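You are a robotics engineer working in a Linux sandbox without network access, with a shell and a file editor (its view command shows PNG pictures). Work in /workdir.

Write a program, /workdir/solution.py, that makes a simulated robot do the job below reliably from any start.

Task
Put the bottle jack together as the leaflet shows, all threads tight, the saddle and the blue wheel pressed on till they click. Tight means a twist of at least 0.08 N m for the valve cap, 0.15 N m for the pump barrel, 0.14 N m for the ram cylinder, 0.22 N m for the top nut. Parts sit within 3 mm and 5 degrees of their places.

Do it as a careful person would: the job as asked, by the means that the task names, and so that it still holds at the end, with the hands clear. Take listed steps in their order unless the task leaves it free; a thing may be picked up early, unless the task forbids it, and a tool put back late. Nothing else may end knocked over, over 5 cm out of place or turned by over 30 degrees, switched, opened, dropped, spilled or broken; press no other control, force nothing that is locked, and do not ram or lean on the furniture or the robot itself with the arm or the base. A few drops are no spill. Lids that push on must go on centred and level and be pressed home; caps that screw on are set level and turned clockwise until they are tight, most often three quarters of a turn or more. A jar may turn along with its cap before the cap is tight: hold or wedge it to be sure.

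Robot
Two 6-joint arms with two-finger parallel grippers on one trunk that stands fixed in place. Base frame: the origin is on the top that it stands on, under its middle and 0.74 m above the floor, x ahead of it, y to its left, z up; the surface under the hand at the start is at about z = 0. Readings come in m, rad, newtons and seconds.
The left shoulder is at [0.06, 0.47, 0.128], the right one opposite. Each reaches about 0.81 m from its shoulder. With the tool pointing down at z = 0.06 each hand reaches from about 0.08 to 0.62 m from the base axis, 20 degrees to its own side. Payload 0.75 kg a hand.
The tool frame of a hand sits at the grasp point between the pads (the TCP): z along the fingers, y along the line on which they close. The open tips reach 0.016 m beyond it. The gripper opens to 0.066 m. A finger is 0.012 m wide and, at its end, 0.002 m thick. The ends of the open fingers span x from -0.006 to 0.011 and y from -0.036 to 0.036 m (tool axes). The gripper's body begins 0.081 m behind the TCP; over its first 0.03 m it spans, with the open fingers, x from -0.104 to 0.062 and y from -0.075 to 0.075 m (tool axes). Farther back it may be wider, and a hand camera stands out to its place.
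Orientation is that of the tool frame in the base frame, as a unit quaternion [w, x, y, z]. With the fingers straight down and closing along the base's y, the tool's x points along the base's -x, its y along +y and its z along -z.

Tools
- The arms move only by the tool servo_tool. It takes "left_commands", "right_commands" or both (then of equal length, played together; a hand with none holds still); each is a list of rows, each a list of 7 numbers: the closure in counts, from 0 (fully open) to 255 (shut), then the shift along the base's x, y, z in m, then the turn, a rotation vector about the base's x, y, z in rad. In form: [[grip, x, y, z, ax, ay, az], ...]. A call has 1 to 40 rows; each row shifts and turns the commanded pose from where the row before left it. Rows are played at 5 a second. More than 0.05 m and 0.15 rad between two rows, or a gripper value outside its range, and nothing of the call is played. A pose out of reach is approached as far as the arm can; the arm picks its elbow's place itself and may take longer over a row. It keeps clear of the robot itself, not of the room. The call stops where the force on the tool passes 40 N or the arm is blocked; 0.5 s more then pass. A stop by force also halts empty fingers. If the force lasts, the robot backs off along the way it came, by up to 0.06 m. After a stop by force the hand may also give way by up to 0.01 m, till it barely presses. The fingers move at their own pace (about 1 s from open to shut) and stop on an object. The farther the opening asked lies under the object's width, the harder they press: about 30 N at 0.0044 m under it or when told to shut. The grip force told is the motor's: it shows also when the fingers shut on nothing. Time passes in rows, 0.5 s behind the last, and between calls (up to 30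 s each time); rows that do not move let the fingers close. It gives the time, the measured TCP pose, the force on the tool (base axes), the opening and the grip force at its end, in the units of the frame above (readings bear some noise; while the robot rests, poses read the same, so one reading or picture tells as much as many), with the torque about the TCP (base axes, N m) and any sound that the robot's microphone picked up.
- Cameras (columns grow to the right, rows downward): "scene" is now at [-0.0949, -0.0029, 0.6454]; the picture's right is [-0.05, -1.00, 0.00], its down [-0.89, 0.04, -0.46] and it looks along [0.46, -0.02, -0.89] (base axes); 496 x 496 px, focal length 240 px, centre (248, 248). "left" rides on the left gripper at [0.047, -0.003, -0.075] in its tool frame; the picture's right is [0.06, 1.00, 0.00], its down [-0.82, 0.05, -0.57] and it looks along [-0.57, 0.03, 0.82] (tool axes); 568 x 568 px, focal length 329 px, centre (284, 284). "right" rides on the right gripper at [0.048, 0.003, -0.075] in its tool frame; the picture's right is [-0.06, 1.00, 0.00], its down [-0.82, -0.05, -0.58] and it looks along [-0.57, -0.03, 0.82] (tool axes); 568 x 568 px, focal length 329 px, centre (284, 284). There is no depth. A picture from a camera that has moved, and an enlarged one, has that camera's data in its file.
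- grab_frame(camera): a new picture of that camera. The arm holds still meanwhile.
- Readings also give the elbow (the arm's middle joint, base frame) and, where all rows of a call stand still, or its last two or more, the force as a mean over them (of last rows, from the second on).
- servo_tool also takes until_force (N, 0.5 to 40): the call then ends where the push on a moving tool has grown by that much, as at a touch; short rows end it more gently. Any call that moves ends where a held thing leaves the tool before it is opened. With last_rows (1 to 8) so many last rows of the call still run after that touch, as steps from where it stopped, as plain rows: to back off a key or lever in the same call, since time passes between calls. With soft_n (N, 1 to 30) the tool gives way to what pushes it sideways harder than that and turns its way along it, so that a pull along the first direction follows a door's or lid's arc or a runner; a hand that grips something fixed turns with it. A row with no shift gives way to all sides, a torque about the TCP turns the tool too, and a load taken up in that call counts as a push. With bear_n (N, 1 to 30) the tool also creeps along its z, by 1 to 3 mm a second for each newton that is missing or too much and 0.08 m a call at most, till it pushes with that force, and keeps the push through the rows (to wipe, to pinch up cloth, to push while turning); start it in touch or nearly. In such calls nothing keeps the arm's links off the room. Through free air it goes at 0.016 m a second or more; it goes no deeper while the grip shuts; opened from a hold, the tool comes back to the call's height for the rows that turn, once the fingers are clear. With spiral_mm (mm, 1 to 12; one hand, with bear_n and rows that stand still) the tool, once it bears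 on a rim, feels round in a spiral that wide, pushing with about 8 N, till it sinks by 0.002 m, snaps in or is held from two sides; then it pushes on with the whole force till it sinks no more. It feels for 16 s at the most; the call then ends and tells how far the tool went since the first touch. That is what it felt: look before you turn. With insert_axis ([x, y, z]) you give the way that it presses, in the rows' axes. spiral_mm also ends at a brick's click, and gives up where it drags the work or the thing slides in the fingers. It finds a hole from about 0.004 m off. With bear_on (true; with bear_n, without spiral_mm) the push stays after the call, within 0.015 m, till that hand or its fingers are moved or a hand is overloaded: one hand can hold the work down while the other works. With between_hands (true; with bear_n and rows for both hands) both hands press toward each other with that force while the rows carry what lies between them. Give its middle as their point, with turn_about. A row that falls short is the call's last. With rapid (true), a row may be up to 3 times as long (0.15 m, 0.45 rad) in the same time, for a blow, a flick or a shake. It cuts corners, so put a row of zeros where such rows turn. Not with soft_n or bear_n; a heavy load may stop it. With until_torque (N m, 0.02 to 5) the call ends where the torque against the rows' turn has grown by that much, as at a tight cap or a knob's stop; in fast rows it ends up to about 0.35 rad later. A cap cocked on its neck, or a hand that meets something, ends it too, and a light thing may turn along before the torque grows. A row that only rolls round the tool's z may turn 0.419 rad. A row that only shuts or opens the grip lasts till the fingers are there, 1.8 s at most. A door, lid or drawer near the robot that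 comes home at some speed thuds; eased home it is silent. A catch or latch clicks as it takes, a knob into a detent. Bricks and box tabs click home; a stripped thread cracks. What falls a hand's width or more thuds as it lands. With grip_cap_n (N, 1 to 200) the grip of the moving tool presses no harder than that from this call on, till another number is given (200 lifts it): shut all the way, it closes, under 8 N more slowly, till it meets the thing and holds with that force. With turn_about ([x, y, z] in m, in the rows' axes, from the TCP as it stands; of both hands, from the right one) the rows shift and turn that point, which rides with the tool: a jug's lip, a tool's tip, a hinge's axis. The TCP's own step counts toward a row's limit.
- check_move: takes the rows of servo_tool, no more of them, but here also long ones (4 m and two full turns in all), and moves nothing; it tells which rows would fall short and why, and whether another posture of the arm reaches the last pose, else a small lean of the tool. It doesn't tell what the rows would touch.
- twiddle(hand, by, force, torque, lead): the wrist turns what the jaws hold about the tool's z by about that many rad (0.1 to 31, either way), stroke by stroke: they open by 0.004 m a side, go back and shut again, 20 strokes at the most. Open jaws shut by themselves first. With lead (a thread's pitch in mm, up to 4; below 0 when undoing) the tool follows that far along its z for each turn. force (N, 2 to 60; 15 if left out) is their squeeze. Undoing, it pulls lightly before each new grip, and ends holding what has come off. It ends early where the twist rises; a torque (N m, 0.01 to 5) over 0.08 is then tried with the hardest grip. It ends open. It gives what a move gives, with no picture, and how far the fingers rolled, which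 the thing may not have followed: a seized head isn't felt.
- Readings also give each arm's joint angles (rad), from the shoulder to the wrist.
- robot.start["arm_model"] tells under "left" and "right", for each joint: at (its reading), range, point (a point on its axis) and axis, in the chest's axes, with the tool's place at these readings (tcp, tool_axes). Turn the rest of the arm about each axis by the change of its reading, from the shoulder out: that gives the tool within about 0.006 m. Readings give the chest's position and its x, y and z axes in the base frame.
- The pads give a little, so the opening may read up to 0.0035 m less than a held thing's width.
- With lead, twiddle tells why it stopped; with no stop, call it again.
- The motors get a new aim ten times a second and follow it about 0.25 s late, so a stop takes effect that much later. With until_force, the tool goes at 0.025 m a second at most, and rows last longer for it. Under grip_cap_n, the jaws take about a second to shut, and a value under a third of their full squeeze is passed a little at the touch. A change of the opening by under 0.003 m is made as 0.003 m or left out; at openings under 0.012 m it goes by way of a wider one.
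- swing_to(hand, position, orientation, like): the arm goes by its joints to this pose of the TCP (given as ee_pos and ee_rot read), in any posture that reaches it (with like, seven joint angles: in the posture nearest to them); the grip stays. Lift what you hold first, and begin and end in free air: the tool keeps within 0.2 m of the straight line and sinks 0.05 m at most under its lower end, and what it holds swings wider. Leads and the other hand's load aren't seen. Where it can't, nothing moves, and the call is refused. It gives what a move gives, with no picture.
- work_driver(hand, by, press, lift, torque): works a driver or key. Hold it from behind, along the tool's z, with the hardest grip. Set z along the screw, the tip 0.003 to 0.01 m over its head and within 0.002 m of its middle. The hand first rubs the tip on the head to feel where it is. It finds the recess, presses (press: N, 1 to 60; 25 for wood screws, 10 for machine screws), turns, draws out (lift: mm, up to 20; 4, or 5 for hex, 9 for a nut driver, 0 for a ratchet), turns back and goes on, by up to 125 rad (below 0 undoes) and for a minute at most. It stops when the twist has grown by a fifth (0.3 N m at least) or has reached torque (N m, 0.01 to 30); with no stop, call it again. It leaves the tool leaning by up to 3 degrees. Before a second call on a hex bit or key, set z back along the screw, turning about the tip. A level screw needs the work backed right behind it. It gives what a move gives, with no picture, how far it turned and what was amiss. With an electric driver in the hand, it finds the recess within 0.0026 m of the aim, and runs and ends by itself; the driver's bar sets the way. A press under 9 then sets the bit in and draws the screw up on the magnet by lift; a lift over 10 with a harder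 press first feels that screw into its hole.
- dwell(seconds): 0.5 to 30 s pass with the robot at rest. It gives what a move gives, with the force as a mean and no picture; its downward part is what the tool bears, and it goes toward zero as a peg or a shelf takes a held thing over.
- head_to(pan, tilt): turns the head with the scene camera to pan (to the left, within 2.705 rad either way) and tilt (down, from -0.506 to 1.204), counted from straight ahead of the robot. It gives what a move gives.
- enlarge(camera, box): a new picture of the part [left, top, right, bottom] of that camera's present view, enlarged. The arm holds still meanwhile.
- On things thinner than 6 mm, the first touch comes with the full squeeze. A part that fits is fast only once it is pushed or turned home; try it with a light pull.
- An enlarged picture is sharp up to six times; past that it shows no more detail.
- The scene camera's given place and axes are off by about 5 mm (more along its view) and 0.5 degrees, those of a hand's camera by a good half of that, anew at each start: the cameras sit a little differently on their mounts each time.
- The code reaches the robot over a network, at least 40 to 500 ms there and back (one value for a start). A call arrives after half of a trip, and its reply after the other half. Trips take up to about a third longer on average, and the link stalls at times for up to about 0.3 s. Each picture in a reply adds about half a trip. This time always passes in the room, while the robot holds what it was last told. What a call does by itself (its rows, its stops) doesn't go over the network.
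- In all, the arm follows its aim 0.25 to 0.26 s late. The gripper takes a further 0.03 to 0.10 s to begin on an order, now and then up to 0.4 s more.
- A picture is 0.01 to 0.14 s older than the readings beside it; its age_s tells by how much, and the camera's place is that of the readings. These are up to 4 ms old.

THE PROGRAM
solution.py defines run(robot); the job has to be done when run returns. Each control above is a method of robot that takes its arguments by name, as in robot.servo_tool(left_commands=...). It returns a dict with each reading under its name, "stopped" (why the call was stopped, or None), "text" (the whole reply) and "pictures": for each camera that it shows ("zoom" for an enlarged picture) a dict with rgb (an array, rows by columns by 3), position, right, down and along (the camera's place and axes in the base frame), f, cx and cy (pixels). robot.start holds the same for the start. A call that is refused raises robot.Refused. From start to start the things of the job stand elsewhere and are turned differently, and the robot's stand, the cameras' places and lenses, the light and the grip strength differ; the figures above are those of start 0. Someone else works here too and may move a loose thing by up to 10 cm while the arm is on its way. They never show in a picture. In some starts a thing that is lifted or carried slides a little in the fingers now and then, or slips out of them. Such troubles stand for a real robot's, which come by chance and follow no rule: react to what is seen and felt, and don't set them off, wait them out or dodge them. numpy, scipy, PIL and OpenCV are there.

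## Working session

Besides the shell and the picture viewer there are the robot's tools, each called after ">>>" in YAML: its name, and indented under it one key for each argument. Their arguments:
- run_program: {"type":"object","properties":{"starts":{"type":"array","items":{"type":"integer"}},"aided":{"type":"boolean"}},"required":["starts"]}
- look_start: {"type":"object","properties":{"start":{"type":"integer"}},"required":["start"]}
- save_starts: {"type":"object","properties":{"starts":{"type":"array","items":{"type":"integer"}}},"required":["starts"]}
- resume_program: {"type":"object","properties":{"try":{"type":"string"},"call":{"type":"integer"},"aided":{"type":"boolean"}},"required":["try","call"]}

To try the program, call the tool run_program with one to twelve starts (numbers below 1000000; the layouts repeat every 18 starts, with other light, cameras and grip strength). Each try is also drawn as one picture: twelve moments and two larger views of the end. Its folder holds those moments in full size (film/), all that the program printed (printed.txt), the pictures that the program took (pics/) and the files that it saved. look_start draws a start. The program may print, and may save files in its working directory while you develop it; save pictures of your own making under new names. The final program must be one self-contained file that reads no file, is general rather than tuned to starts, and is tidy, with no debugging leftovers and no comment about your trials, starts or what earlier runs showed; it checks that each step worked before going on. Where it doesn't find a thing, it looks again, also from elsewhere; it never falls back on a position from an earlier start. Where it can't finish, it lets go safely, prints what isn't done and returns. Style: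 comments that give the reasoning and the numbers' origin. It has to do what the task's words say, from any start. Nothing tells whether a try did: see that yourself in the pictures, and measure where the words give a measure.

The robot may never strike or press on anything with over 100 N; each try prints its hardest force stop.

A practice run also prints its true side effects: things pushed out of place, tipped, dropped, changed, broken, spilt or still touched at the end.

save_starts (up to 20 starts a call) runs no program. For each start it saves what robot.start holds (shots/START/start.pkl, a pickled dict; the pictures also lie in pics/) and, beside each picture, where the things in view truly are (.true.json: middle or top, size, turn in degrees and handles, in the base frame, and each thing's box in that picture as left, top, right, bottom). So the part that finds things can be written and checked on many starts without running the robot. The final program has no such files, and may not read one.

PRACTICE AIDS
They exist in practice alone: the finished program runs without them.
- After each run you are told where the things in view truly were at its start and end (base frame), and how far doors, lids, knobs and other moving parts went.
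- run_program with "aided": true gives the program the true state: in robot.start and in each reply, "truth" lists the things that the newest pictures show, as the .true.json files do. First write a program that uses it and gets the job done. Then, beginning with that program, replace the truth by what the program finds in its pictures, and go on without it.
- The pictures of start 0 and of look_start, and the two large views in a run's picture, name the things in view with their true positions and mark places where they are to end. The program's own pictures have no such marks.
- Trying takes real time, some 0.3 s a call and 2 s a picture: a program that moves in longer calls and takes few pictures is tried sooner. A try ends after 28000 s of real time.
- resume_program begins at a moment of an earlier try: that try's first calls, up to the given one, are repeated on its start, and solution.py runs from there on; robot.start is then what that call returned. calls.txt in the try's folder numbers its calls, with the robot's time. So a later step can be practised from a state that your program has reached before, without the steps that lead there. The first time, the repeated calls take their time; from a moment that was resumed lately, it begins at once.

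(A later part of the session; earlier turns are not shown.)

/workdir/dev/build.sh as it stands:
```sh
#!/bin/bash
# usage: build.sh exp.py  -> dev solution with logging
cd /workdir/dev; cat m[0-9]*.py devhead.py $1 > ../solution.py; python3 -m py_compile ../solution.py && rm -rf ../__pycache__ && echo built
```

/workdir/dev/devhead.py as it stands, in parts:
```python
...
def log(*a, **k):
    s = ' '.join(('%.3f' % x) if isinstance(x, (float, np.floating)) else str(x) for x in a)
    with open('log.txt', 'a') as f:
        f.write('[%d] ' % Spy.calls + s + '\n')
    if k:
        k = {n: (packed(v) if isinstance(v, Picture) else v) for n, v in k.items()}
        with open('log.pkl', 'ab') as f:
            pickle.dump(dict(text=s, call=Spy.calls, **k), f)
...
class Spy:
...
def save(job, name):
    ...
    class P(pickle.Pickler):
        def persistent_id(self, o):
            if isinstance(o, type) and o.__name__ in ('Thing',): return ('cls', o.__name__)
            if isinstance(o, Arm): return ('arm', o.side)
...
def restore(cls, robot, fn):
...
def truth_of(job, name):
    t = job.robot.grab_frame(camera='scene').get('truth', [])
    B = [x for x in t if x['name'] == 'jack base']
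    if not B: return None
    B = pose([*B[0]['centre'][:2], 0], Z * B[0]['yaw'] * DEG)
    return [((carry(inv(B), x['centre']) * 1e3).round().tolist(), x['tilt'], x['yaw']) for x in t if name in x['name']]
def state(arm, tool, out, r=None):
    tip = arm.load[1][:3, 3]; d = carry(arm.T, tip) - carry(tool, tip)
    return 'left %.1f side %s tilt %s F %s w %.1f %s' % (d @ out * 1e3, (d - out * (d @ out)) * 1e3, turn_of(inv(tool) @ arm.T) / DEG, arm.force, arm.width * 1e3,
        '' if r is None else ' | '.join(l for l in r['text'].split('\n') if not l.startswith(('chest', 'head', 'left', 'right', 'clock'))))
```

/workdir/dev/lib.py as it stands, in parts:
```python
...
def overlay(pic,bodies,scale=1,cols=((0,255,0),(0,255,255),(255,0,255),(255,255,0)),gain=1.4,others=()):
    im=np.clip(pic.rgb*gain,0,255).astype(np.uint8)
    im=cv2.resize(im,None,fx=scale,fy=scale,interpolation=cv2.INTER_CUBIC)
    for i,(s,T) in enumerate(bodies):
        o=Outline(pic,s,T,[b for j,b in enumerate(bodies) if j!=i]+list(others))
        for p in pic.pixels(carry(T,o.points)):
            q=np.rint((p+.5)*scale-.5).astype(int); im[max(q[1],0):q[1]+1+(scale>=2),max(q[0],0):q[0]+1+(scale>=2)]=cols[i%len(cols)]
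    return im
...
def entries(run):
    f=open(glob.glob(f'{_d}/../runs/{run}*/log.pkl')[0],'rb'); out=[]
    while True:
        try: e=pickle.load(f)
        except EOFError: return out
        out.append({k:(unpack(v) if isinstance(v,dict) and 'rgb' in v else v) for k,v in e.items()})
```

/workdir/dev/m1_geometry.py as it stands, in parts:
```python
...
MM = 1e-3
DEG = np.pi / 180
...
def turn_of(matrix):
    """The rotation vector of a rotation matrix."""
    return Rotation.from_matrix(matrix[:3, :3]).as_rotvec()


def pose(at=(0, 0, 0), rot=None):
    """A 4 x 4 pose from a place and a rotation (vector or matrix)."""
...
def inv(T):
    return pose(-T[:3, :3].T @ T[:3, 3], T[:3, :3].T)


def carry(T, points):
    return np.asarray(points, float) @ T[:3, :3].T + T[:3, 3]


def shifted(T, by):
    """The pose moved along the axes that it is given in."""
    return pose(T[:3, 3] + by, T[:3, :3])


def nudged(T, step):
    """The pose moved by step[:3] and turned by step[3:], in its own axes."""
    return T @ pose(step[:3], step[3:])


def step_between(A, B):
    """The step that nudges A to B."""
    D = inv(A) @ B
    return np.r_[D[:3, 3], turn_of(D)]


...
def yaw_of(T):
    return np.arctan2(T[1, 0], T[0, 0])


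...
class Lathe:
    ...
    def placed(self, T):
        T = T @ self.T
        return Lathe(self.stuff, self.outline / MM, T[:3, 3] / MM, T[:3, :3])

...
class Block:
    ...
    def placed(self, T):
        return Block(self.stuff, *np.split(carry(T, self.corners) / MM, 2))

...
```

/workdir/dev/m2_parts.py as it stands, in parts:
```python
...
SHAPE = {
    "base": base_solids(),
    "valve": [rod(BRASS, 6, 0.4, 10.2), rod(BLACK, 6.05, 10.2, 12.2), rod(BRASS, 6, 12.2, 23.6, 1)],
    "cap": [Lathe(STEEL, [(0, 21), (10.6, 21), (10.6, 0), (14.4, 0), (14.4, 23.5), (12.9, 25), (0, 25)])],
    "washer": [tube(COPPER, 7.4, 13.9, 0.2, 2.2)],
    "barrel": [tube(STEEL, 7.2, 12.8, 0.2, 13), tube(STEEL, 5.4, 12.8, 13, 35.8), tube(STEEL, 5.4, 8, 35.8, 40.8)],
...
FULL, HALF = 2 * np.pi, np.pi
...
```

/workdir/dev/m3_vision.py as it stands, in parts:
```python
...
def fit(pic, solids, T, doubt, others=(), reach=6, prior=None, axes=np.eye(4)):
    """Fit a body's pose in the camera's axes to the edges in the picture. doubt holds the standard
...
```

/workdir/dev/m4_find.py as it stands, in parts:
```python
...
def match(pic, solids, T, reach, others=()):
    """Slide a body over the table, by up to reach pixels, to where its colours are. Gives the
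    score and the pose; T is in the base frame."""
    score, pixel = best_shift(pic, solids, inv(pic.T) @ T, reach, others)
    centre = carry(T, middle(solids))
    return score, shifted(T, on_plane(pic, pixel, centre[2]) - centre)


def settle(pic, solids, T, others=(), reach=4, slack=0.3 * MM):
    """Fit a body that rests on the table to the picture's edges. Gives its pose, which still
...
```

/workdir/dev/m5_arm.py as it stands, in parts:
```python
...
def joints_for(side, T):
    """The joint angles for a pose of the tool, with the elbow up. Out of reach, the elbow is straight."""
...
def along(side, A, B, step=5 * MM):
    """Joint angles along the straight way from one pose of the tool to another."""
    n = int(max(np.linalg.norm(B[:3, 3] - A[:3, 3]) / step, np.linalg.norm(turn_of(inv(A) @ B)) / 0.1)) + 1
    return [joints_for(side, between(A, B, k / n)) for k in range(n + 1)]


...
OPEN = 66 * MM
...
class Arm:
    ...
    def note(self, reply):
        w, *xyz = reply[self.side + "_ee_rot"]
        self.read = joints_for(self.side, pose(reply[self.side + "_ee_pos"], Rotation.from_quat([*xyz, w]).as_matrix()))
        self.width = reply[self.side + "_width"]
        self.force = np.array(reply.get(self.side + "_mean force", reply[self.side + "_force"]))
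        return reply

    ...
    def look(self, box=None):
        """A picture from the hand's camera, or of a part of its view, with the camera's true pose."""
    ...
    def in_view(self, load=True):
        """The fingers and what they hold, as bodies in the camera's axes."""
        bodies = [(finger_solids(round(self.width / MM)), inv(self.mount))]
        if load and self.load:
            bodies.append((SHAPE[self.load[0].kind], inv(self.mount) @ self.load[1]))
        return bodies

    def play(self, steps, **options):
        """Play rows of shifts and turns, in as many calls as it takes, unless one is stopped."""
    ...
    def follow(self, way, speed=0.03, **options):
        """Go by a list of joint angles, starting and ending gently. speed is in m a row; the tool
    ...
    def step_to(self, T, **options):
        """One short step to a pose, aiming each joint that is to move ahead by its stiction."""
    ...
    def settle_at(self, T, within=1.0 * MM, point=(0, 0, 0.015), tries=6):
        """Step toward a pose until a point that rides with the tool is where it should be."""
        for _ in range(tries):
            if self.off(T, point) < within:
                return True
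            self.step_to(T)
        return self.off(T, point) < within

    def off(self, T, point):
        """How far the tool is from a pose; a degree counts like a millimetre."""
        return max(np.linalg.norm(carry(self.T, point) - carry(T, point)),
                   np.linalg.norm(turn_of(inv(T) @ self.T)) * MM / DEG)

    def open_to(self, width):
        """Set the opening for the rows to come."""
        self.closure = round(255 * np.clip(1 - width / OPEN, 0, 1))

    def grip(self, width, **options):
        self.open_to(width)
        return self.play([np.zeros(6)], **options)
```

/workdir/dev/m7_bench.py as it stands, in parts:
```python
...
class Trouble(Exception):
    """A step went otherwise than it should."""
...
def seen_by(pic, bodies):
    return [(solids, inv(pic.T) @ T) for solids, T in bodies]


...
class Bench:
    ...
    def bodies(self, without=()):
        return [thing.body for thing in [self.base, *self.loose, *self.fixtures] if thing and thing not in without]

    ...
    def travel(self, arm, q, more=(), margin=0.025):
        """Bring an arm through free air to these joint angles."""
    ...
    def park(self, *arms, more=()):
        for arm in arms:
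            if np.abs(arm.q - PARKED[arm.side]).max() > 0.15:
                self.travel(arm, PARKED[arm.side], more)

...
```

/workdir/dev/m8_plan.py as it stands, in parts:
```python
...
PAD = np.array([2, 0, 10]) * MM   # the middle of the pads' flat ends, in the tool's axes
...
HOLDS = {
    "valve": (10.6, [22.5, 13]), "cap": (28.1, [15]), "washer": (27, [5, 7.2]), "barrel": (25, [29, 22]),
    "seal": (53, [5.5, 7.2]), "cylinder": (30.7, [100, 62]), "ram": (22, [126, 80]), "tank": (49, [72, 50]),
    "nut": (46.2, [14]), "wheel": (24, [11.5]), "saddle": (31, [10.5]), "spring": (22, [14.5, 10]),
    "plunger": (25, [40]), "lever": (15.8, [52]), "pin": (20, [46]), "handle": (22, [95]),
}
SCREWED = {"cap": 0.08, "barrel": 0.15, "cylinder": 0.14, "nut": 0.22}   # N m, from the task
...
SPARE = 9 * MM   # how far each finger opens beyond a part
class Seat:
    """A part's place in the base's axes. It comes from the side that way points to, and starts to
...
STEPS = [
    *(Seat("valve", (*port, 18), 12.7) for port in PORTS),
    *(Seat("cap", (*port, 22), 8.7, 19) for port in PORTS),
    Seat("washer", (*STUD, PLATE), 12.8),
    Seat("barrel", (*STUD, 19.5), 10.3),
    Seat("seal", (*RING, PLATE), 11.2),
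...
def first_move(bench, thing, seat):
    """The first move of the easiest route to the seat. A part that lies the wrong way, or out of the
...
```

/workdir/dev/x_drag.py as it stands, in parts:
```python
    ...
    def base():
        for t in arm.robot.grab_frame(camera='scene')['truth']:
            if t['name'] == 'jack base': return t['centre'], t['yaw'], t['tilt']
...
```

```bash
cd /workdir/dev; cat > m9_job.py <<'E'


# ---------------------------------------------------------------- the job

STILL = np.zeros(6)
SPRINGINESS = 0.87 * MM   # how far the aim lies beyond a touch for each newton


class Job(Bench):

    def other(self, arm):
        return next(other for other in self.arms.values() if other is not arm)

    def refind(self, arm, pic, thing, reach=0.025):
        """Correct a loose thing's pose from a hand's picture; gives the score."""
        solids = SHAPE[thing.kind]
        others = seen_by(pic, self.bodies(without=[thing])) + arm.in_view()
        far = np.linalg.norm(thing.centre - pic.T[:3, 3])
        T = match(pic, solids, thing.T, reach * pic.f / far, others)[1]
        for reach in (12, 5):
            T, score = settle(pic, solids, T, others, reach)
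        log("refind", thing.kind, score, (T - thing.T)[:3, 3] * 1e3, turn_of(T @ inv(thing.T))[2] / DEG, pic=pic, kind=thing.kind, T=T, width=arm.width, mount=arm.mount)
        if score > 0.6:
            thing.T = T
        return score

    def pick(self, thing, arm, tool):
        width = HOLDS[thing.kind][0] * MM
        hold = inv(thing.T) @ tool
        self.park(self.other(arm))
        arm.open_to(width + 2 * SPARE)
        self.travel(arm, joints_for(arm.side, nudged(tool, [0, 0, -0.07, 0, 0, 0])))
        if self.refind(arm, arm.look(), thing) < 0.6:
            raise Trouble("the %s is not where it was" % thing.kind)
        tool = thing.T @ hold
        near = nudged(tool, [0, 0, -0.025, 0, 0, 0])
        arm.follow(along(arm.side, arm.T, near), speed=0.015)
        arm.settle_at(near, 2.5 * MM)
        arm.settle_at(tool, 0.8 * MM)
        log("at hold", step_between(tool, arm.T) * 1e3)
        arm.grip(width - 2 * MM if thing.kind == "seal" else 0)
        log("gripped", arm.width * 1e3, step_between(tool, arm.T) * 1e3)
        if abs(arm.width - width) > 3.5 * MM:
            raise Trouble("the fingers did not close on the %s" % thing.kind)
        held = inv(arm.T) @ thing.T
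        # The fingers have brought it into the middle between them.
        arm.load = thing, shifted(held, -Y * carry(held, carry(hold, PAD))[1])
        self.loose.remove(thing)
        arm.follow(along(arm.side, arm.T, shifted(arm.T, Z * 0.045)), speed=0.012)

    def check_load(self, arm, pic):
        """Correct the load's pose in the fingers. It is taken to have slid only where that fits the picture clearly better."""
        thing, held = arm.load
        prior, pads, fingers = inv(arm.mount) @ held, inv(held) @ pose(PAD), arm.in_view(load=False)
        trials = []
        for doubt, reaches in (([0.7 * MM, 0.4 * MM, 0.7 * MM, 0.3 * DEG, 0.5 * DEG, 0.3 * DEG], (6, 4)),
                               ([3 * MM, 0.7 * MM, 3 * MM, 1 * DEG, 6 * DEG, 1 * DEG], (20, 10, 4))):
            T = prior
            for reach in reaches:
                T, share, _ = fit(pic, SHAPE[thing.kind], T, doubt, fingers, reach, prior, pads)
            trials.append((share, arm.mount @ T))
        share, seen = trials[trials[1][0] > trials[0][0] + 0.08]
        log("load", thing.kind, arm.width * 1e3, *[(round(s, 2), step_between(pose(PAD), T @ pads) * ([1e3] * 3 + [1 / DEG] * 3)) for s, T in trials], pic=pic, kind=thing.kind, held=held, seen=seen, mount=arm.mount, width=arm.width)
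        arm.load = thing, seen
        return share

    def check_base(self, arm, pic):
        others = seen_by(pic, self.bodies(without=[self.base])) + arm.in_view()
        T = prior = inv(pic.T) @ self.base.T
        for reach in (12, 5):
            T, share, _ = fit(pic, self.base.solids, T, [4 * MM, 4 * MM, 1.5 * MM, 0.3 * DEG, 0.3 * DEG, 2 * DEG], others, reach, prior)
        seen = pic.T @ T
        log("base", share, step_between(self.base.T, seen) * ([1e3] * 3 + [1 / DEG] * 3), Tc=T)
        if share > 0.45:
            self.base.T = pose([*seen[:2, 3], 0], Z * yaw_of(seen))
        return seen

    def aim(self, arm, S, tool):
        """The tool's pose that puts its load at S, turned about the load's axis so as to be like tool."""
        thing, held = arm.load
        spin = yaw_of(inv(S) @ tool @ held)
        if thing.kind == "lever":
            spin = np.round(spin / HALF) * HALF
        return S @ pose(rot=Z * spin) @ inv(held)

    def bear(self, arm, way, force, seconds=1.0, **options):
        return arm.play([STILL] * round(seconds * 5), bear_n=force, insert_axis=[float(v) for v in way], **options)

    def let_go(self, arm, way=-Z, back=0.06):
        """Take the push off, so that the hand doesn't lurch, then open and draw back."""
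        push = -arm.force @ way
        if push > 2:
            arm.play([np.r_[-way * push * SPRINGINESS, 0, 0, 0]])
        arm.grip(min(OPEN, arm.width + 2 * SPARE))
        arm.load = None
        log("let go", arm.T[:3, 3] * 1e3, arm.force)
        arm.follow(along(arm.side, arm.T, nudged(arm.T, [0, 0, -back, 0, 0, 0])), speed=0.015)

    def put(self, arm, S, tool):
        """Set the load down on the table."""
        thing, _ = arm.load
        self.travel(arm, joints_for(arm.side, shifted(self.aim(arm, S, tool), Z * 0.04)))
        self.check_load(arm, arm.look())
        tool = self.aim(arm, S, tool)
        arm.follow(along(arm.side, arm.T, shifted(tool, Z * 0.012)), speed=0.012)
        arm.settle_at(shifted(tool, Z * 0.003), 1.5 * MM)
        r = self.bear(arm, -Z, 2, 1.4)
        log("put", state(arm, tool, Z, r))
        thing.T = shifted(S, ((arm.T @ arm.load[1])[:3, 3] - S[:3, 3]) * [1, 1, 0])
        self.let_go(arm)
        self.loose.append(thing)

    def bring(self, arm, seat, tool):
        """Bring the load to just before its seat. Gives the tool's pose with it seated, and the way out."""
        thing, _ = arm.load
        out = self.base.T[:3, :3] @ seat.way
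        self.travel(arm, joints_for(arm.side, shifted(self.aim(arm, self.base.T @ seat.T, tool), out * (seat.clear + 0.02))))
        for back in (seat.clear + 0.006, seat.depth + 0.003):
            pic = arm.look()
            self.check_load(arm, pic)
            tool = self.aim(arm, self.check_base(arm, pic) @ seat.T, tool)
            goal = shifted(tool, out * back)
            if arm.off(goal, PAD) > 0.03:
                arm.follow(along(arm.side, arm.T, shifted(goal, out * 0.006)), speed=0.008)
            tip = arm.load[1][:3, 3]
            arm.settle_at(goal, 0.6 * MM, tip)
            log("before", back * 1e3, (carry(arm.T, tip) - carry(goal, tip)) * 1e3, turn_of(inv(goal) @ arm.T) / DEG)
        return tool, out

    def fetch(self, seat):
        """Take a part for that seat, by way of the table if need be, and bring it before the seat."""
        thing = min((t for t in self.loose if t.kind == seat.kind), key=lambda t: np.linalg.norm(t.centre - self.base.centre))
        while True:
            move = first_move(self, thing, seat)
            log("plan", seat.kind, move.cost, move.arm.side, "tilts", [round(np.arccos(np.clip(-T[2, 2], -1, 1)) / DEG) for T in (move.take, move.leave)], "to", move.goal.T[:3, 3] * 1e3)
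            thing.T = move.start.T
            self.pick(thing, move.arm, move.take)
            if move.goal.seat:
                return thing, move.arm, *self.bring(move.arm, seat, move.leave)
            self.put(move.arm, move.goal.T, move.leave)
E
cat > x_step.py <<'E'

def twiddle(b, arm, tool, out, kind, **k):
    r = arm.note(b.robot.twiddle(hand=arm.side, **k))
    log('twiddle', k, state2(arm, tool, out, r), r['clock'], r['stopped'])
    return r
def state2(arm, tool, out, r):
    d = arm.T[:3, 3] - tool[:3, 3]
    return 'left %.1f side %s rot %s F %s w %.1f %s' % (d @ out * 1e3, (d - out * (d @ out)) * 1e3, turn_of(inv(tool) @ arm.T) / DEG, arm.force, arm.width * 1e3,
        ' | '.join(l for l in r['text'].split('\n') if not l.startswith(('chest', 'head', 'left', 'right', 'clock'))))
def insert(b, arm, seat, tool, out):
    r = arm.step_to(shifted(tool, out * (seat.depth - 0.003))); log('in', state(arm, tool, out, r))
    for k in range(6):
        was = arm.T[:3, 3] @ out
        r = b.bear(arm, -out, 4, min(5, 1 + max(0, (arm.T - tool)[:3, 3] @ out) / 0.016)); log('bear', state(arm, tool, out, r))
        if was - arm.T[:3, 3] @ out < 0.0005: break
def after(b, arm, t, seat):
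    b.base.fitted += [s.placed(seat.T) for s in t.solids]
    pic = arm.look()
    log('after', truth_of(b, t.kind), pic=pic, base=b.base.T)

def run(robot):
    robot = Spy(robot)
    b = restore(Job, robot, '/workdir/runs/014_start3/state_1.pkl')
    for t in b.loose + b.fixtures + [b.base]: t.fitted = []
    for seat in STEPS[:2]: b.base.fitted += [s.placed(seat.T) for s in SHAPE['valve']]
    for n in range(2, 8):
        seat = STEPS[n]
        t, arm, tool, out = b.fetch(seat)
        insert(b, arm, seat, tool, out)
        if t.kind in SCREWED:
            q0 = arm.q
            if t.kind == 'barrel':
                b.let_go(arm, back=0.001)
                for k in range(45):
                    q = arm.q.copy(); q[5] = q0[5] - 0.28
                    arm.follow([q])
                    r = twiddle(b, arm, tool, out, t.kind, by=0.56, force=20, torque=SCREWED[t.kind] * 1.4, lead=1.5)
                    if k % 5 == 0: log(truth_of(b, 'barrel'))
                    if r['stopped'] or len(r['text'].split('\n')) != n0 if k else not (n0 := len(r['text'].split('\n'))): break
                arm.follow([q0])
            else:
                for k in range(2):
                    r = twiddle(b, arm, tool, out, t.kind, by=20.0, force=20, torque=SCREWED[t.kind] * 1.4, lead=1.5); log(truth_of(b, t.kind))
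                    if 'tight' in r['text'] or r['stopped'] or 'twist' in r['text']: break
        b.let_go(arm)
        after(b, arm, t, seat)
        save(b, str(n))
E
./build.sh x_step.py
```

```text
built
```

>>> resume_program:
  try: "014_start3"
  call: 92
  aided: true

```text
start 3: the program crashed; ended at 176 s after 10 calls; force stops 0; side effects: jack valve cap1 is still touched; picture: runs/015_start3/film.png
truly, at the start (base frame, m): jack base middle [0.279, 0.058, 0.051], turned -90.0 degrees; check valve middle [0.366, 0.176, 0.012], turned -30.0 degrees; copper washer middle [0.428, 0.322, 0.017], turned -96.0 degrees; return spring middle [0.36, -0.166, 0.01], turned -20.0 degrees; pump plunger middle [0.474, 0.128, 0.021], turned -127.0 degrees; tank seal middle [0.461, 0.458, 0.019], turned -96.0 degrees; tank seal middle [0.452, 0.378, 0.019], turned -96.0 degrees; jack ram middle [0.52, -0.152, 0.073], turned -67.0 degrees; oil tank middle [0.351, 0.475, 0.045], turned -175.0 degrees; pump lever middle [0.332, -0.095, 0.009], turned -26.0 degrees; pivot pin middle [0.462, 0.024, 0.01], turned 169.0 degrees; jack handle middle [0.338, -0.255, 0.011], turned 33.0 degrees; valve cap middle [0.312, 0.394, 0.013], turned 166.0 degrees; valve cap middle [0.265, 0.199, 0.013], turned 84.0 degrees; pump barrel middle [0.449, -0.07, 0.013], turned -138.0 degrees; ram cylinder middle [0.118, 0.239, 0.015], turned 104.0 degrees
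truly, at the end (base frame, m): jack base middle [0.279, 0.058, 0.051], turned -90.0 degrees; check valve middle [0.251, 0.125, 0.03], turned -44.0 degrees; check valve middle [0.308, 0.125, 0.03], turned -43.0 degrees; return spring middle [0.36, -0.166, 0.01], turned -20.0 degrees; tank seal middle [0.461, 0.458, 0.019], turned -96.0 degrees; tank seal middle [0.452, 0.378, 0.019], turned -96.0 degrees; jack ram middle [0.52, -0.152, 0.073], turned -67.0 degrees; oil tank middle [0.351, 0.475, 0.045], turned -175.0 degrees; pump lever middle [0.332, -0.095, 0.009], turned -26.0 degrees; pivot pin middle [0.462, 0.024, 0.01], turned 169.0 degrees; jack handle middle [0.338, -0.255, 0.011], turned 33.0 degrees; valve cap middle [0.312, 0.394, 0.013], turned 166.0 degrees; valve cap middle [0.309, 0.123, 0.079], turned 69.0 degrees; pump barrel middle [0.449, -0.07, 0.013], turned -138.0 degrees; ram cylinder middle [0.118, 0.239, 0.015], turned 104.0 degrees; top nut middle [0.214, 0.294, 0.013], turned -81.0 degrees
Traceback (most recent call last):
  File "solution.py", line 1665, in run
    t, arm, tool, out = b.fetch(seat)
                        ~~~~~~~^^^^^^
  File "solution.py", line 1574, in fetch
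    return thing, move.arm, *self.bring(move.arm, seat, move.leave)
                             ~~~~~~~~~~^^^^^^^^^^^^^^^^^^^^^^^^^^^^
  File "solution.py", line 1555, in bring
    self.check_load(arm, pic)
    ~~~~~~~~~~~~~~~^^^^^^^^^^
  File "solution.py", line 1497, in check_load
    share, seen = trials[trials[1][0] > trials[0][0] + 0.08]
                  ~~~~~~^^^^^^^^^^^^^^^^^^^^^^^^^^^^^^^^^^^^
TypeError: list indices must be integers or slices, not numpy.bool
```

```bash
cd /workdir/dev; sed -i 's/share, seen = trials\[trials\[1\]\[0\] > trials\[0\]\[0\] + 0.08\]/share, seen = trials[1] if trials[1][0] > trials[0][0] + 0.08 else trials[0]/' m9_job.py; ./build.sh x_step.py
```

```text
built
```

>>> resume_program:
  try: "014_start3"
  call: 92
  aided: true

```text
start 3: the program crashed; ended at 321 s after 30 calls; force stops 0; side effects: none; picture: runs/016_start3/film.png
truly, at the start (base frame, m): jack base middle [0.279, 0.058, 0.051], turned -90.0 degrees; check valve middle [0.366, 0.176, 0.012], turned -30.0 degrees; copper washer middle [0.428, 0.322, 0.017], turned -96.0 degrees; return spring middle [0.36, -0.166, 0.01], turned -20.0 degrees; pump plunger middle [0.474, 0.128, 0.021], turned -127.0 degrees; tank seal middle [0.461, 0.458, 0.019], turned -96.0 degrees; tank seal middle [0.452, 0.378, 0.019], turned -96.0 degrees; jack ram middle [0.52, -0.152, 0.073], turned -67.0 degrees; oil tank middle [0.351, 0.475, 0.045], turned -175.0 degrees; pump lever middle [0.332, -0.095, 0.009], turned -26.0 degrees; pivot pin middle [0.462, 0.024, 0.01], turned 169.0 degrees; jack handle middle [0.338, -0.255, 0.011], turned 33.0 degrees; valve cap middle [0.312, 0.394, 0.013], turned 166.0 degrees; valve cap middle [0.265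, 0.199, 0.013], turned 84.0 degrees; pump barrel middle [0.449, -0.07, 0.013], turned -138.0 degrees; ram cylinder middle [0.118, 0.239, 0.015], turned 104.0 degrees
truly, at the end (base frame, m): jack base middle [0.278, 0.059, 0.051], turned -89.0 degrees; check valve middle [0.249, 0.125, 0.03], turned -43.0 degrees; return spring middle [0.36, -0.166, 0.01], turned -20.0 degrees; tank seal middle [0.461, 0.458, 0.019], turned -96.0 degrees; tank seal middle [0.452, 0.378, 0.019], turned -96.0 degrees; jack ram middle [0.52, -0.152, 0.073], turned -67.0 degrees; oil tank middle [0.351, 0.475, 0.045], turned -175.0 degrees; pump lever middle [0.332, -0.095, 0.009], turned -26.0 degrees; pivot pin middle [0.462, 0.024, 0.01], turned 169.0 degrees; jack handle middle [0.338, -0.255, 0.011], turned 33.0 degrees; valve cap middle [0.312, 0.394, 0.013], turned 166.0 degrees; valve cap middle [0.306, 0.126, 0.036], turned 69.0 degrees; pump barrel middle [0.449, -0.07, 0.013], turned -138.0 degrees; ram cylinder middle [0.118, 0.239, 0.015], turned 104.0 degrees; top nut middle [0.214, 0.294, 0.013], turned -81.0 degrees; jack saddle middle [0.177, 0.043, 0.008], turned -84.0 degrees
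Traceback (most recent call last):
  File "solution.py", line 1684, in run
    save(b, str(n))
    ~~~~^^^^^^^^^^^
  File "solution.py", line 1616, in save
    with open('state_%s.pkl' % name, 'wb') as f: P(f).dump(st)
                                                 ~~~~~~~~~^^^^
_pickle.PicklingError: Can't pickle <class '<run_path>.Lathe'>: import of module '<run_path>' failed
```

```bash
cd /workdir; cut -c1-250 runs/016_start3/log.txt | grep -v -E "base 0|at hold|before" | head -150
```

```text
[92] plan cap 0.006 left tilts [0, 0] to [309.01 127.95  22.  ]
[94] refind cap 0.907 [-7.25 -2.14  0.  ] 1.011
[103] gripped 27.800 [-0.2   0.08 -0.57  0.37 -1.87  5.27]
[106] load cap 27.800 (np.float64(0.73), array([ 0.84, -0.55,  0.4 ,  0.04,  0.08, -0.  ])) (np.float64(0.74), array([ 0.86, -0.59,  0.41,  0.2 ,  0.21, -0.  ]))
[109] load cap 27.800 (np.float64(0.71), array([ 0.02, -0.02, -0.05, -0.01,  0.01, -0.  ])) (np.float64(0.71), array([ 0.03, -0.03, -0.08, -0.05,  0.01, -0.  ]))
[112] in left 5.7 side [-0.05  1.08  0.  ] tilt [-0.04  0.3   0.3 ] F [ 0.1 -0.4  1.7] w 27.8 
[113] bear left 4.7 side [-0.63  1.16  0.  ] tilt [0.12 0.34 0.3 ] F [-0.09 -0.65  6.27] w 27.8 
[114] bear left 4.7 side [-0.58  1.13  0.  ] tilt [0.06 0.24 0.3 ] F [-0.25 -0.37  5.45] w 27.8 
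[115] twiddle {'by': 20.0, 'force': 20, 'torque': 0.11199999999999999, 'lead': 1.5} left 2.7 side [-4.96  4.61  0.  ] rot [  1.29   0.36 147.56] F [ 2.23 -2.98 -0.47] w 65.9 fingers rolled: 15.01 | strokes: 6 260.900 None
[116] [([-336.0, 34.0, 13.0], 0, 166.0), ([-67.0, 29.0, 37.0], 0, -75.0)]
[117] twiddle {'by': 20.0, 'force': 20, 'torque': 0.11199999999999999, 'lead': 1.5} left 0.1 side [-3.1  -0.26  0.  ] rot [ 0.19 -0.04 21.99] F [-0.05  0.24  0.23] w 65.5 fingers rolled: 3.526 | strokes: 4 | stopped: the twist at the wrist rose to th
[118] [([-334.0, 40.0, 13.0], 0, 166.0), ([-67.0, 29.0, 36.0], 0, 69.0)]
[119] let go [308.01 125.61  48.25] [-0.67  0.72  0.14]
[122] after [([-334.0, 40.0, 13.0], 0, 166.0), ([-67.0, 29.0, 36.0], 0, 69.0)]
```

```bash
cd /workdir; grep -A1 twiddle runs/016_start3/replies.txt | cut -c1-600; cat runs/016_start3/calls.txt | tail -12
```

```text
[115] twiddle {'hand': 'left', 'by': 20.0, 'force': 20, 'torque': 0.11199999999999999, 'lead': 1.5}
    clock: 260.9 | left_ee_pos: [0.3034, 0.1239, 0.0528] | left_force: [1.6, -2.2, -0.8] | left_mean force: [2.23, -2.98, -0.47] | left_moment: [-0.04, -0.12, -0.04] | left_width: 0.0659 | left_grasp_force: 0.0 | fingers rolled: 15.01 | strokes: 6
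--
[117] twiddle {'hand': 'left', 'by': 20.0, 'force': 20, 'torque': 0.11199999999999999, 'lead': 1.5}
    clock: 317.5 | left_ee_pos: [0.3052, 0.119, 0.0503] | left_force: [-0.3, 1.1, -0.7] | left_mean force: [-0.05, 0.24, 0.23] | left_moment: [0.03, -0.07, -0.08] | left_width: 0.0655 | left_grasp_force: 0.1 | fingers rolled: 3.526 | strokes: 4 | stopped: the twist at the wrist rose to the torque asked for
111 184.0 s servo_tool
112 184.9 s servo_tool
113 187.0 s servo_tool
114 188.8 s servo_tool
115 260.9 s twiddle
116 261.0 s grab_frame
117 317.5 s twiddle
118 317.6 s grab_frame
119 318.6 s servo_tool
120 320.7 s servo_tool
121 320.8 s grab_frame
122 321.1 s grab_frame
```

```bash
cd /workdir/dev; python3 - <<'E'
s=open('devhead.py').read()
s=s.replace("o.__name__ in ('Thing',)","o.__name__ in ('Thing', 'Lathe', 'Block', 'Seat')")
open('devhead.py','w').write(s)
s=open('m8_plan.py').read()
s=s.replace('Seat("cap", (*port, 22), 8.7, 19)','Seat("cap", (*port, 23.5), 7.2, 18)')
open('m8_plan.py','w').write(s)
E
cat > x_step.py <<'E'

def twiddle(b, arm, tool, out, **k):
    r = arm.note(b.robot.twiddle(hand=arm.side, **k))
    log('twiddle', list(k.values()), state2(arm, tool, out, r), r['clock'])
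    return r
def state2(arm, tool, out, r):
    d = arm.T[:3, 3] - tool[:3, 3]
    return 'left %.1f side %s rot %.0f F %s w %.1f %s' % (d @ out * 1e3, (d - out * (d @ out))[:2] * 1e3, turn_of(inv(tool) @ arm.T)[2] / DEG, arm.force, arm.width * 1e3,
        ' | '.join(l for l in r['text'].split('\n') if not l.startswith(('chest', 'head', 'left', 'right', 'clock'))))
def insert(b, arm, seat, tool, out):
    r = arm.step_to(shifted(tool, out * (seat.depth - 0.003))); log('in', state(arm, tool, out, r))
    for k in range(6):
        was = arm.T[:3, 3] @ out
        r = b.bear(arm, -out, 4, min(5, 1 + max(0, (arm.T - tool)[:3, 3] @ out) / 0.016)); log('bear', state(arm, tool, out, r))
        if was - arm.T[:3, 3] @ out < 0.0005: break
def after(b, arm, t, seat):
    b.base.fitted += [s.placed(seat.T) for s in t.solids]
    pic = arm.look()
    log('after', truth_of(b, t.kind), pic=pic, base=b.base.T)
def screw(b, arm, seat, tool, out):
    kind = seat.kind
    S = b.base.T @ seat.T
    centred = shifted(tool, (S[:3, 3] - carry(tool, [0.0005, 0, 0])) * [1, 1, 0] + Z * 0.0015)
    stroke = 0.56 if kind == 'barrel' else 6.28
    first = nudged(centred, [0, 0, 0, 0, 0, -min(stroke, 1.05) / 2])
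    push = arm.force[2]
    if push > 2: arm.play([np.r_[Z * push * SPRINGINESS, 0, 0, 0]])
    for k in range(45 if kind == 'barrel' else 7):
        arm.grip(HOLDS[kind][0] * MM + 0.012) if k == 0 else arm.open_to(HOLDS[kind][0] * MM + 0.012)
        arm.settle_at(first, 1.2 * MM, tries=4)
        r = twiddle(b, arm, centred, out, by=stroke, force=20, torque=SCREWED[kind] * 1.4, lead=1.5)
        if kind != 'barrel' or k % 5 == 0: log(truth_of(b, kind))
        if 'stopped' in r['text']: break
    log(truth_of(b, kind))
    return centred, first

def run(robot):
    robot = Spy(robot)
    b = restore(Job, robot, '/workdir/runs/014_start3/state_1.pkl')
    for t in b.loose + b.fixtures + [b.base]: t.fitted = []
    for seat in STEPS[:2]: b.base.fitted += [s.placed(seat.T) for s in SHAPE['valve']]
    for n in range(2, 8):
        seat = STEPS[n]
        t, arm, tool, out = b.fetch(seat)
        insert(b, arm, seat, tool, out)
        if t.kind in SCREWED:
            centred, first = screw(b, arm, seat, tool, out)
            if n == 3:
                for tq in (0.112, 0.16, 0.24, 0.32):
                    arm.open_to(0.04); arm.settle_at(first, 1.2 * MM, tries=4)
                    twiddle(b, arm, centred, out, by=1.0, force=20, torque=tq, lead=1.5); log(truth_of(b, 'cap'))
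            arm.open_to(HOLDS[t.kind][0] * MM + 0.012); arm.settle_at(centred, 3 * MM, tries=1)
        b.let_go(arm)
        after(b, arm, t, seat)
        save(b, str(n))
E
./build.sh x_step.py
```

```text
built
```

>>> resume_program:
  try: "014_start3"
  call: 92
  aided: true

```text
start 3: the program crashed; ended at 621 s after 142 calls; force stops 0; side effects: jack washer is still touched; picture: runs/017_start3/film.png
truly, at the start (base frame, m): jack base middle [0.279, 0.058, 0.051], turned -90.0 degrees; check valve middle [0.366, 0.176, 0.012], turned -30.0 degrees; copper washer middle [0.428, 0.322, 0.017], turned -96.0 degrees; return spring middle [0.36, -0.166, 0.01], turned -20.0 degrees; pump plunger middle [0.474, 0.128, 0.021], turned -127.0 degrees; tank seal middle [0.461, 0.458, 0.019], turned -96.0 degrees; tank seal middle [0.452, 0.378, 0.019], turned -96.0 degrees; jack ram middle [0.52, -0.152, 0.073], turned -67.0 degrees; oil tank middle [0.351, 0.475, 0.045], turned -175.0 degrees; pump lever middle [0.332, -0.095, 0.009], turned -26.0 degrees; pivot pin middle [0.462, 0.024, 0.01], turned 169.0 degrees; jack handle middle [0.338, -0.255, 0.011], turned 33.0 degrees; valve cap middle [0.312, 0.394, 0.013], turned 166.0 degrees; valve cap middle [0.265, 0.199, 0.013], turned 84.0 degrees; pump barrel middle [0.449, -0.07, 0.013], turned -138.0 degrees; ram cylinder middle [0.118, 0.239, 0.015], turned 104.0 degrees
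truly, at the end (base frame, m): jack base middle [0.28, 0.055, 0.051], turned -90.0 degrees; copper washer middle [0.427, 0.317, 0.019], turned -106.0 degrees; return spring middle [0.36, -0.166, 0.01], turned -20.0 degrees; pump plunger middle [0.474, 0.128, 0.021], turned -127.0 degrees; tank seal middle [0.46, 0.455, 0.019], turned -96.0 degrees; tank seal middle [0.451, 0.375, 0.019], turned -96.0 degrees; jack ram middle [0.52, -0.152, 0.073], turned -67.0 degrees; oil tank middle [0.351, 0.475, 0.045], turned -175.0 degrees; pump lever middle [0.332, -0.095, 0.009], turned -26.0 degrees; pivot pin middle [0.462, 0.024, 0.01], turned 169.0 degrees; jack handle middle [0.338, -0.255, 0.011], turned 33.0 degrees; valve cap middle [0.251, 0.122, 0.036], turned 61.0 degrees; valve cap middle [0.309, 0.122, 0.036], turned 61.0 degrees; pump barrel middle [0.449, -0.07, 0.013], turned -138.0 degrees; ram cylinder middle [0.118, 0.239, 0.015], turned 104.0 degrees; top nut middle [0.214, 0.294, 0.013], turned -81.0 degrees
Traceback (most recent call last):
  File "solution.py", line 1681, in run
    t, arm, tool, out = b.fetch(seat)
                        ~~~~~~~^^^^^^
  File "solution.py", line 1572, in fetch
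    self.pick(thing, move.arm, move.take)
    ~~~~~~~~~^^^^^^^^^^^^^^^^^^^^^^^^^^^^
  File "solution.py", line 1479, in pick
    raise Trouble("the fingers did not close on the %s" % thing.kind)
<run_path>.Trouble: the fingers did not close on the washer
```

```bash
cd /workdir; sed -e 's/np.float64//g; s/array//g; s/  */ /g' runs/017_start3/log.txt | cut -c1-230 | grep -v -E "base 0|at hold|before|let go|saved" | head -150
```

```text
[92] plan cap 0.006 left tilts [0, 0] to [309.01 127.95 23.5 ]
[94] refind cap 0.911 [-7.25 -2.14 0. ] 0.741
[98] gripped 27.800 [ 0.1 -0.49 0.42 5.62 0.32 0.55]
[101] load cap 27.800 ((0.75), ([ 0.5 , -0.57, 0.34, 0.04, 0.06, 0. ])) ((0.74), ([ 0.49, -0.61, 0.38, 0.23, 0.2 , 0. ]))
[108] load cap 27.800 ((0.73), ([ 0.03, -0.01, 0.02, 0. , 0.06, -0. ])) ((0.73), ([ 0.01, -0.01, 0.04, 0.01, 0.2 , -0. ]))
[115] in left 3.5 side [-0.52 0.8 0. ] tilt [ 0.01 -0.14 -0.01] F [-1. 0.9 2.6] w 27.8 
[116] bear left 3.3 side [-0.62 0.8 0. ] tilt [ 0.01 -0.14 -0.01] F [0.09 0.28 6.21] w 27.8 
[120] twiddle [6.28, 20, 0.11199999999999999, 1.5] left -4.0 side [-0.14 2.41] rot 149 F [ 2.19 -2.29 1.77] w 65.5 fingers rolled: 6.283 | strokes: 3 224.000
[121] [([-336.0, 34.0, 13.0], 0, 166.0), ([-67.0, 29.0, 39.0], 0, 65.0)]
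[126] twiddle [6.28, 20, 0.11199999999999999, 1.5] left -4.9 side [2.75 5.02] rot -31 F [1.55 1.78 1.75] w 64.0 fingers rolled: 6.283 | strokes: 4 272.400
[127] [([-336.0, 34.0, 13.0], 0, 166.0), ([-67.0, 29.0, 37.0], 0, 61.0)]
[132] twiddle [6.28, 20, 0.11199999999999999, 1.5] left -0.9 side [ 2.09 -1.9 ] rot -33 F [-0.28 0.85 0.82] w 65.9 fingers rolled: 6.266 | strokes: 5 | stopped: the twist at the wrist rose to the torque asked for 335.300
[133] [([-338.0, 33.0, 13.0], 0, 166.0), ([-67.0, 29.0, 36.0], 0, 61.0)]
[134] [([-338.0, 33.0, 13.0], 0, 166.0), ([-67.0, 29.0, 36.0], 0, 61.0)]
[139] after [([-338.0, 33.0, 13.0], 0, 166.0), ([-67.0, 29.0, 36.0], 0, 61.0)]
[139] plan cap 0.032 left tilts [0, 0] to [251.32 128.13 23.5 ]
[141] refind cap 0.945 [-7.88 0.39 0. ] -0.298
[150] gripped 28.100 [ 0.67 1.09 -0.38 -4.53 5.39 -2.28]
[153] load cap 28.100 ((0.72), ([ 0.49, -0.53, 0.46, -0.02, 0.13, 0. ])) ((0.71), ([ 0.4 , -0.58, 0.65, -0.17, 0.5 , 0.01]))
[159] load cap 28.100 ((0.72), ([-0.01, -0.05, -0.01, -0.03, 0.11, 0. ])) ((0.72), ([-0.03, -0.07, 0.02, -0.11, 0.33, 0. ]))
[166] in left 4.3 side [-0.61 0.76 0. ] tilt [-0.06 0.06 0.07] F [ 0. -0.2 2.1] w 28.1 
[167] bear left 3.5 side [-0.62 0.86 0. ] tilt [-0.06 0.06 -0.09] F [ 0.54 -0.24 6.27] w 28.1 
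[168] bear left 3.5 side [-0.62 0.86 0. ] tilt [-0.06 0.06 -0.09] F [0.48 0.1 6.02] w 28.1 
[175] twiddle [6.28, 20, 0.11199999999999999, 1.5] left -0.5 side [-3.39 2.85] rot 149 F [ 2.22 -3.37 -0.15] w 65.9 fingers rolled: 6.283 | strokes: 3 421.700
[176] [([-67.0, -29.0, 39.0], 0, 76.0), ([-67.0, 29.0, 36.0], 0, 61.0)]
[181] twiddle [6.28, 20, 0.11199999999999999, 1.5] left -4.7 side [1. 0.31] rot 149 F [-1.35 2.3 0.22] w 65.9 fingers rolled: 6.283 | strokes: 3 459.900
[182] [([-67.0, -29.0, 37.0], 0, 80.0), ([-67.0, 29.0, 36.0], 0, 61.0)]
[186] twiddle [6.28, 20, 0.11199999999999999, 1.5] left -4.3 side [-0.11 0.89] rot 98 F [ 0.82 -2.46 -0.15] w 65.5 fingers rolled: 6.283 | strokes: 4 506.200
[187] [([-67.0, -29.0, 36.0], 0, 81.0), ([-67.0, 29.0, 36.0], 0, 61.0)]
[192] twiddle [6.28, 20, 0.11199999999999999, 1.5] left -4.7 side [0.4 0.5] rot -5 F [ 0.29 -0.33 0.54] w 65.5 fingers rolled: 0.192 | strokes: 2 | stopped: the twist at the wrist rose to the torque asked for 536.200
[193] [([-67.0, -29.0, 36.0], 0, 62.0), ([-67.0, 29.0, 36.0], 0, 61.0)]
[194] [([-67.0, -29.0, 36.0], 0, 62.0), ([-67.0, 29.0, 36.0], 0, 61.0)]
[199] twiddle [1.0, 20, 0.112, 1.5] left -1.9 side [-0.5 0.86] rot -29 F [ 0.16 -0.24 0.68] w 42.9 fingers rolled: 0.0 | strokes: 2 | stopped: the twist at the wrist rose to the torque asked for 553.600
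[200] [([-67.0, -29.0, 36.0], 0, 62.0), ([-67.0, 29.0, 36.0], 0, 61.0)]
[205] twiddle [1.0, 20, 0.16, 1.5] left -2.0 side [-0.19 1.08] rot -28 F [0.06 0.03 0.3 ] w 42.9 fingers rolled: 0.0 | strokes: 2 | stopped: the twist at the wrist rose to the torque asked for 569.900
[206] [([-67.0, -29.0, 36.0], 0, 62.0), ([-67.0, 29.0, 36.0], 0, 61.0)]
[211] twiddle [1.0, 20, 0.24, 1.5] left -1.3 side [-1.23 3.15] rot -11 F [ 1.04 -1.31 0.52] w 42.9 fingers rolled: 0.279 | strokes: 2 | stopped: the twist at the wrist rose to the torque asked for 587.400
[212] [([-67.0, -28.0, 36.0], 0, 63.0), ([-67.0, 30.0, 36.0], 0, 61.0)]
[217] twiddle [1.0, 20, 0.32, 1.5] left -1.7 side [0.37 3.18] rot 27 F [ 0.09 0.02 -1. ] w 43.3 fingers rolled: 0.995 | strokes: 1 600.500
[218] [([-67.0, -29.0, 36.0], 0, 61.0), ([-67.0, 29.0, 36.0], 0, 61.0)]
[223] after [([-67.0, -29.0, 36.0], 0, 61.0), ([-67.0, 29.0, 36.0], 0, 61.0)]
[223] plan washer 0.546 left tilts [0, 0] to [281.37 -5.99 17. ]
[225] refind washer 0.965 [-6.71 3.42 0. ] 0.105
[234] gripped 15.500 [-0.84 0.77 -0.74 -2.84 -7.76 -0.63]
```

```bash
cd /workdir/dev; export OMP_NUM_THREADS=1; ls ../runs/017_start3/film ../runs/017_start3/pics | tail -22; python3 - <<'E'
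from lib import *
E=[e for e in entries('017') if e['text'].startswith('refind washer')]
e=E[0]; p=e['pic']
im=overlay(p,[(SHAPE['washer'],inv(p.T)@e['T'])],scale=2)
Image.fromarray(im).save('/tmp/a.png')
E
```

```text
216_scene.json
216_scene.png
222_scene.json
222_scene.png
229_scene.json
229_scene.png
230_scene.json
230_scene.png
236_scene.json
236_scene.png
242_scene.json
242_scene.png
248_scene.json
248_scene.png
254_scene.json
254_scene.png
258_left.json
258_left.png
259_scene.json
259_scene.png
261_left.json
261_left.png
```

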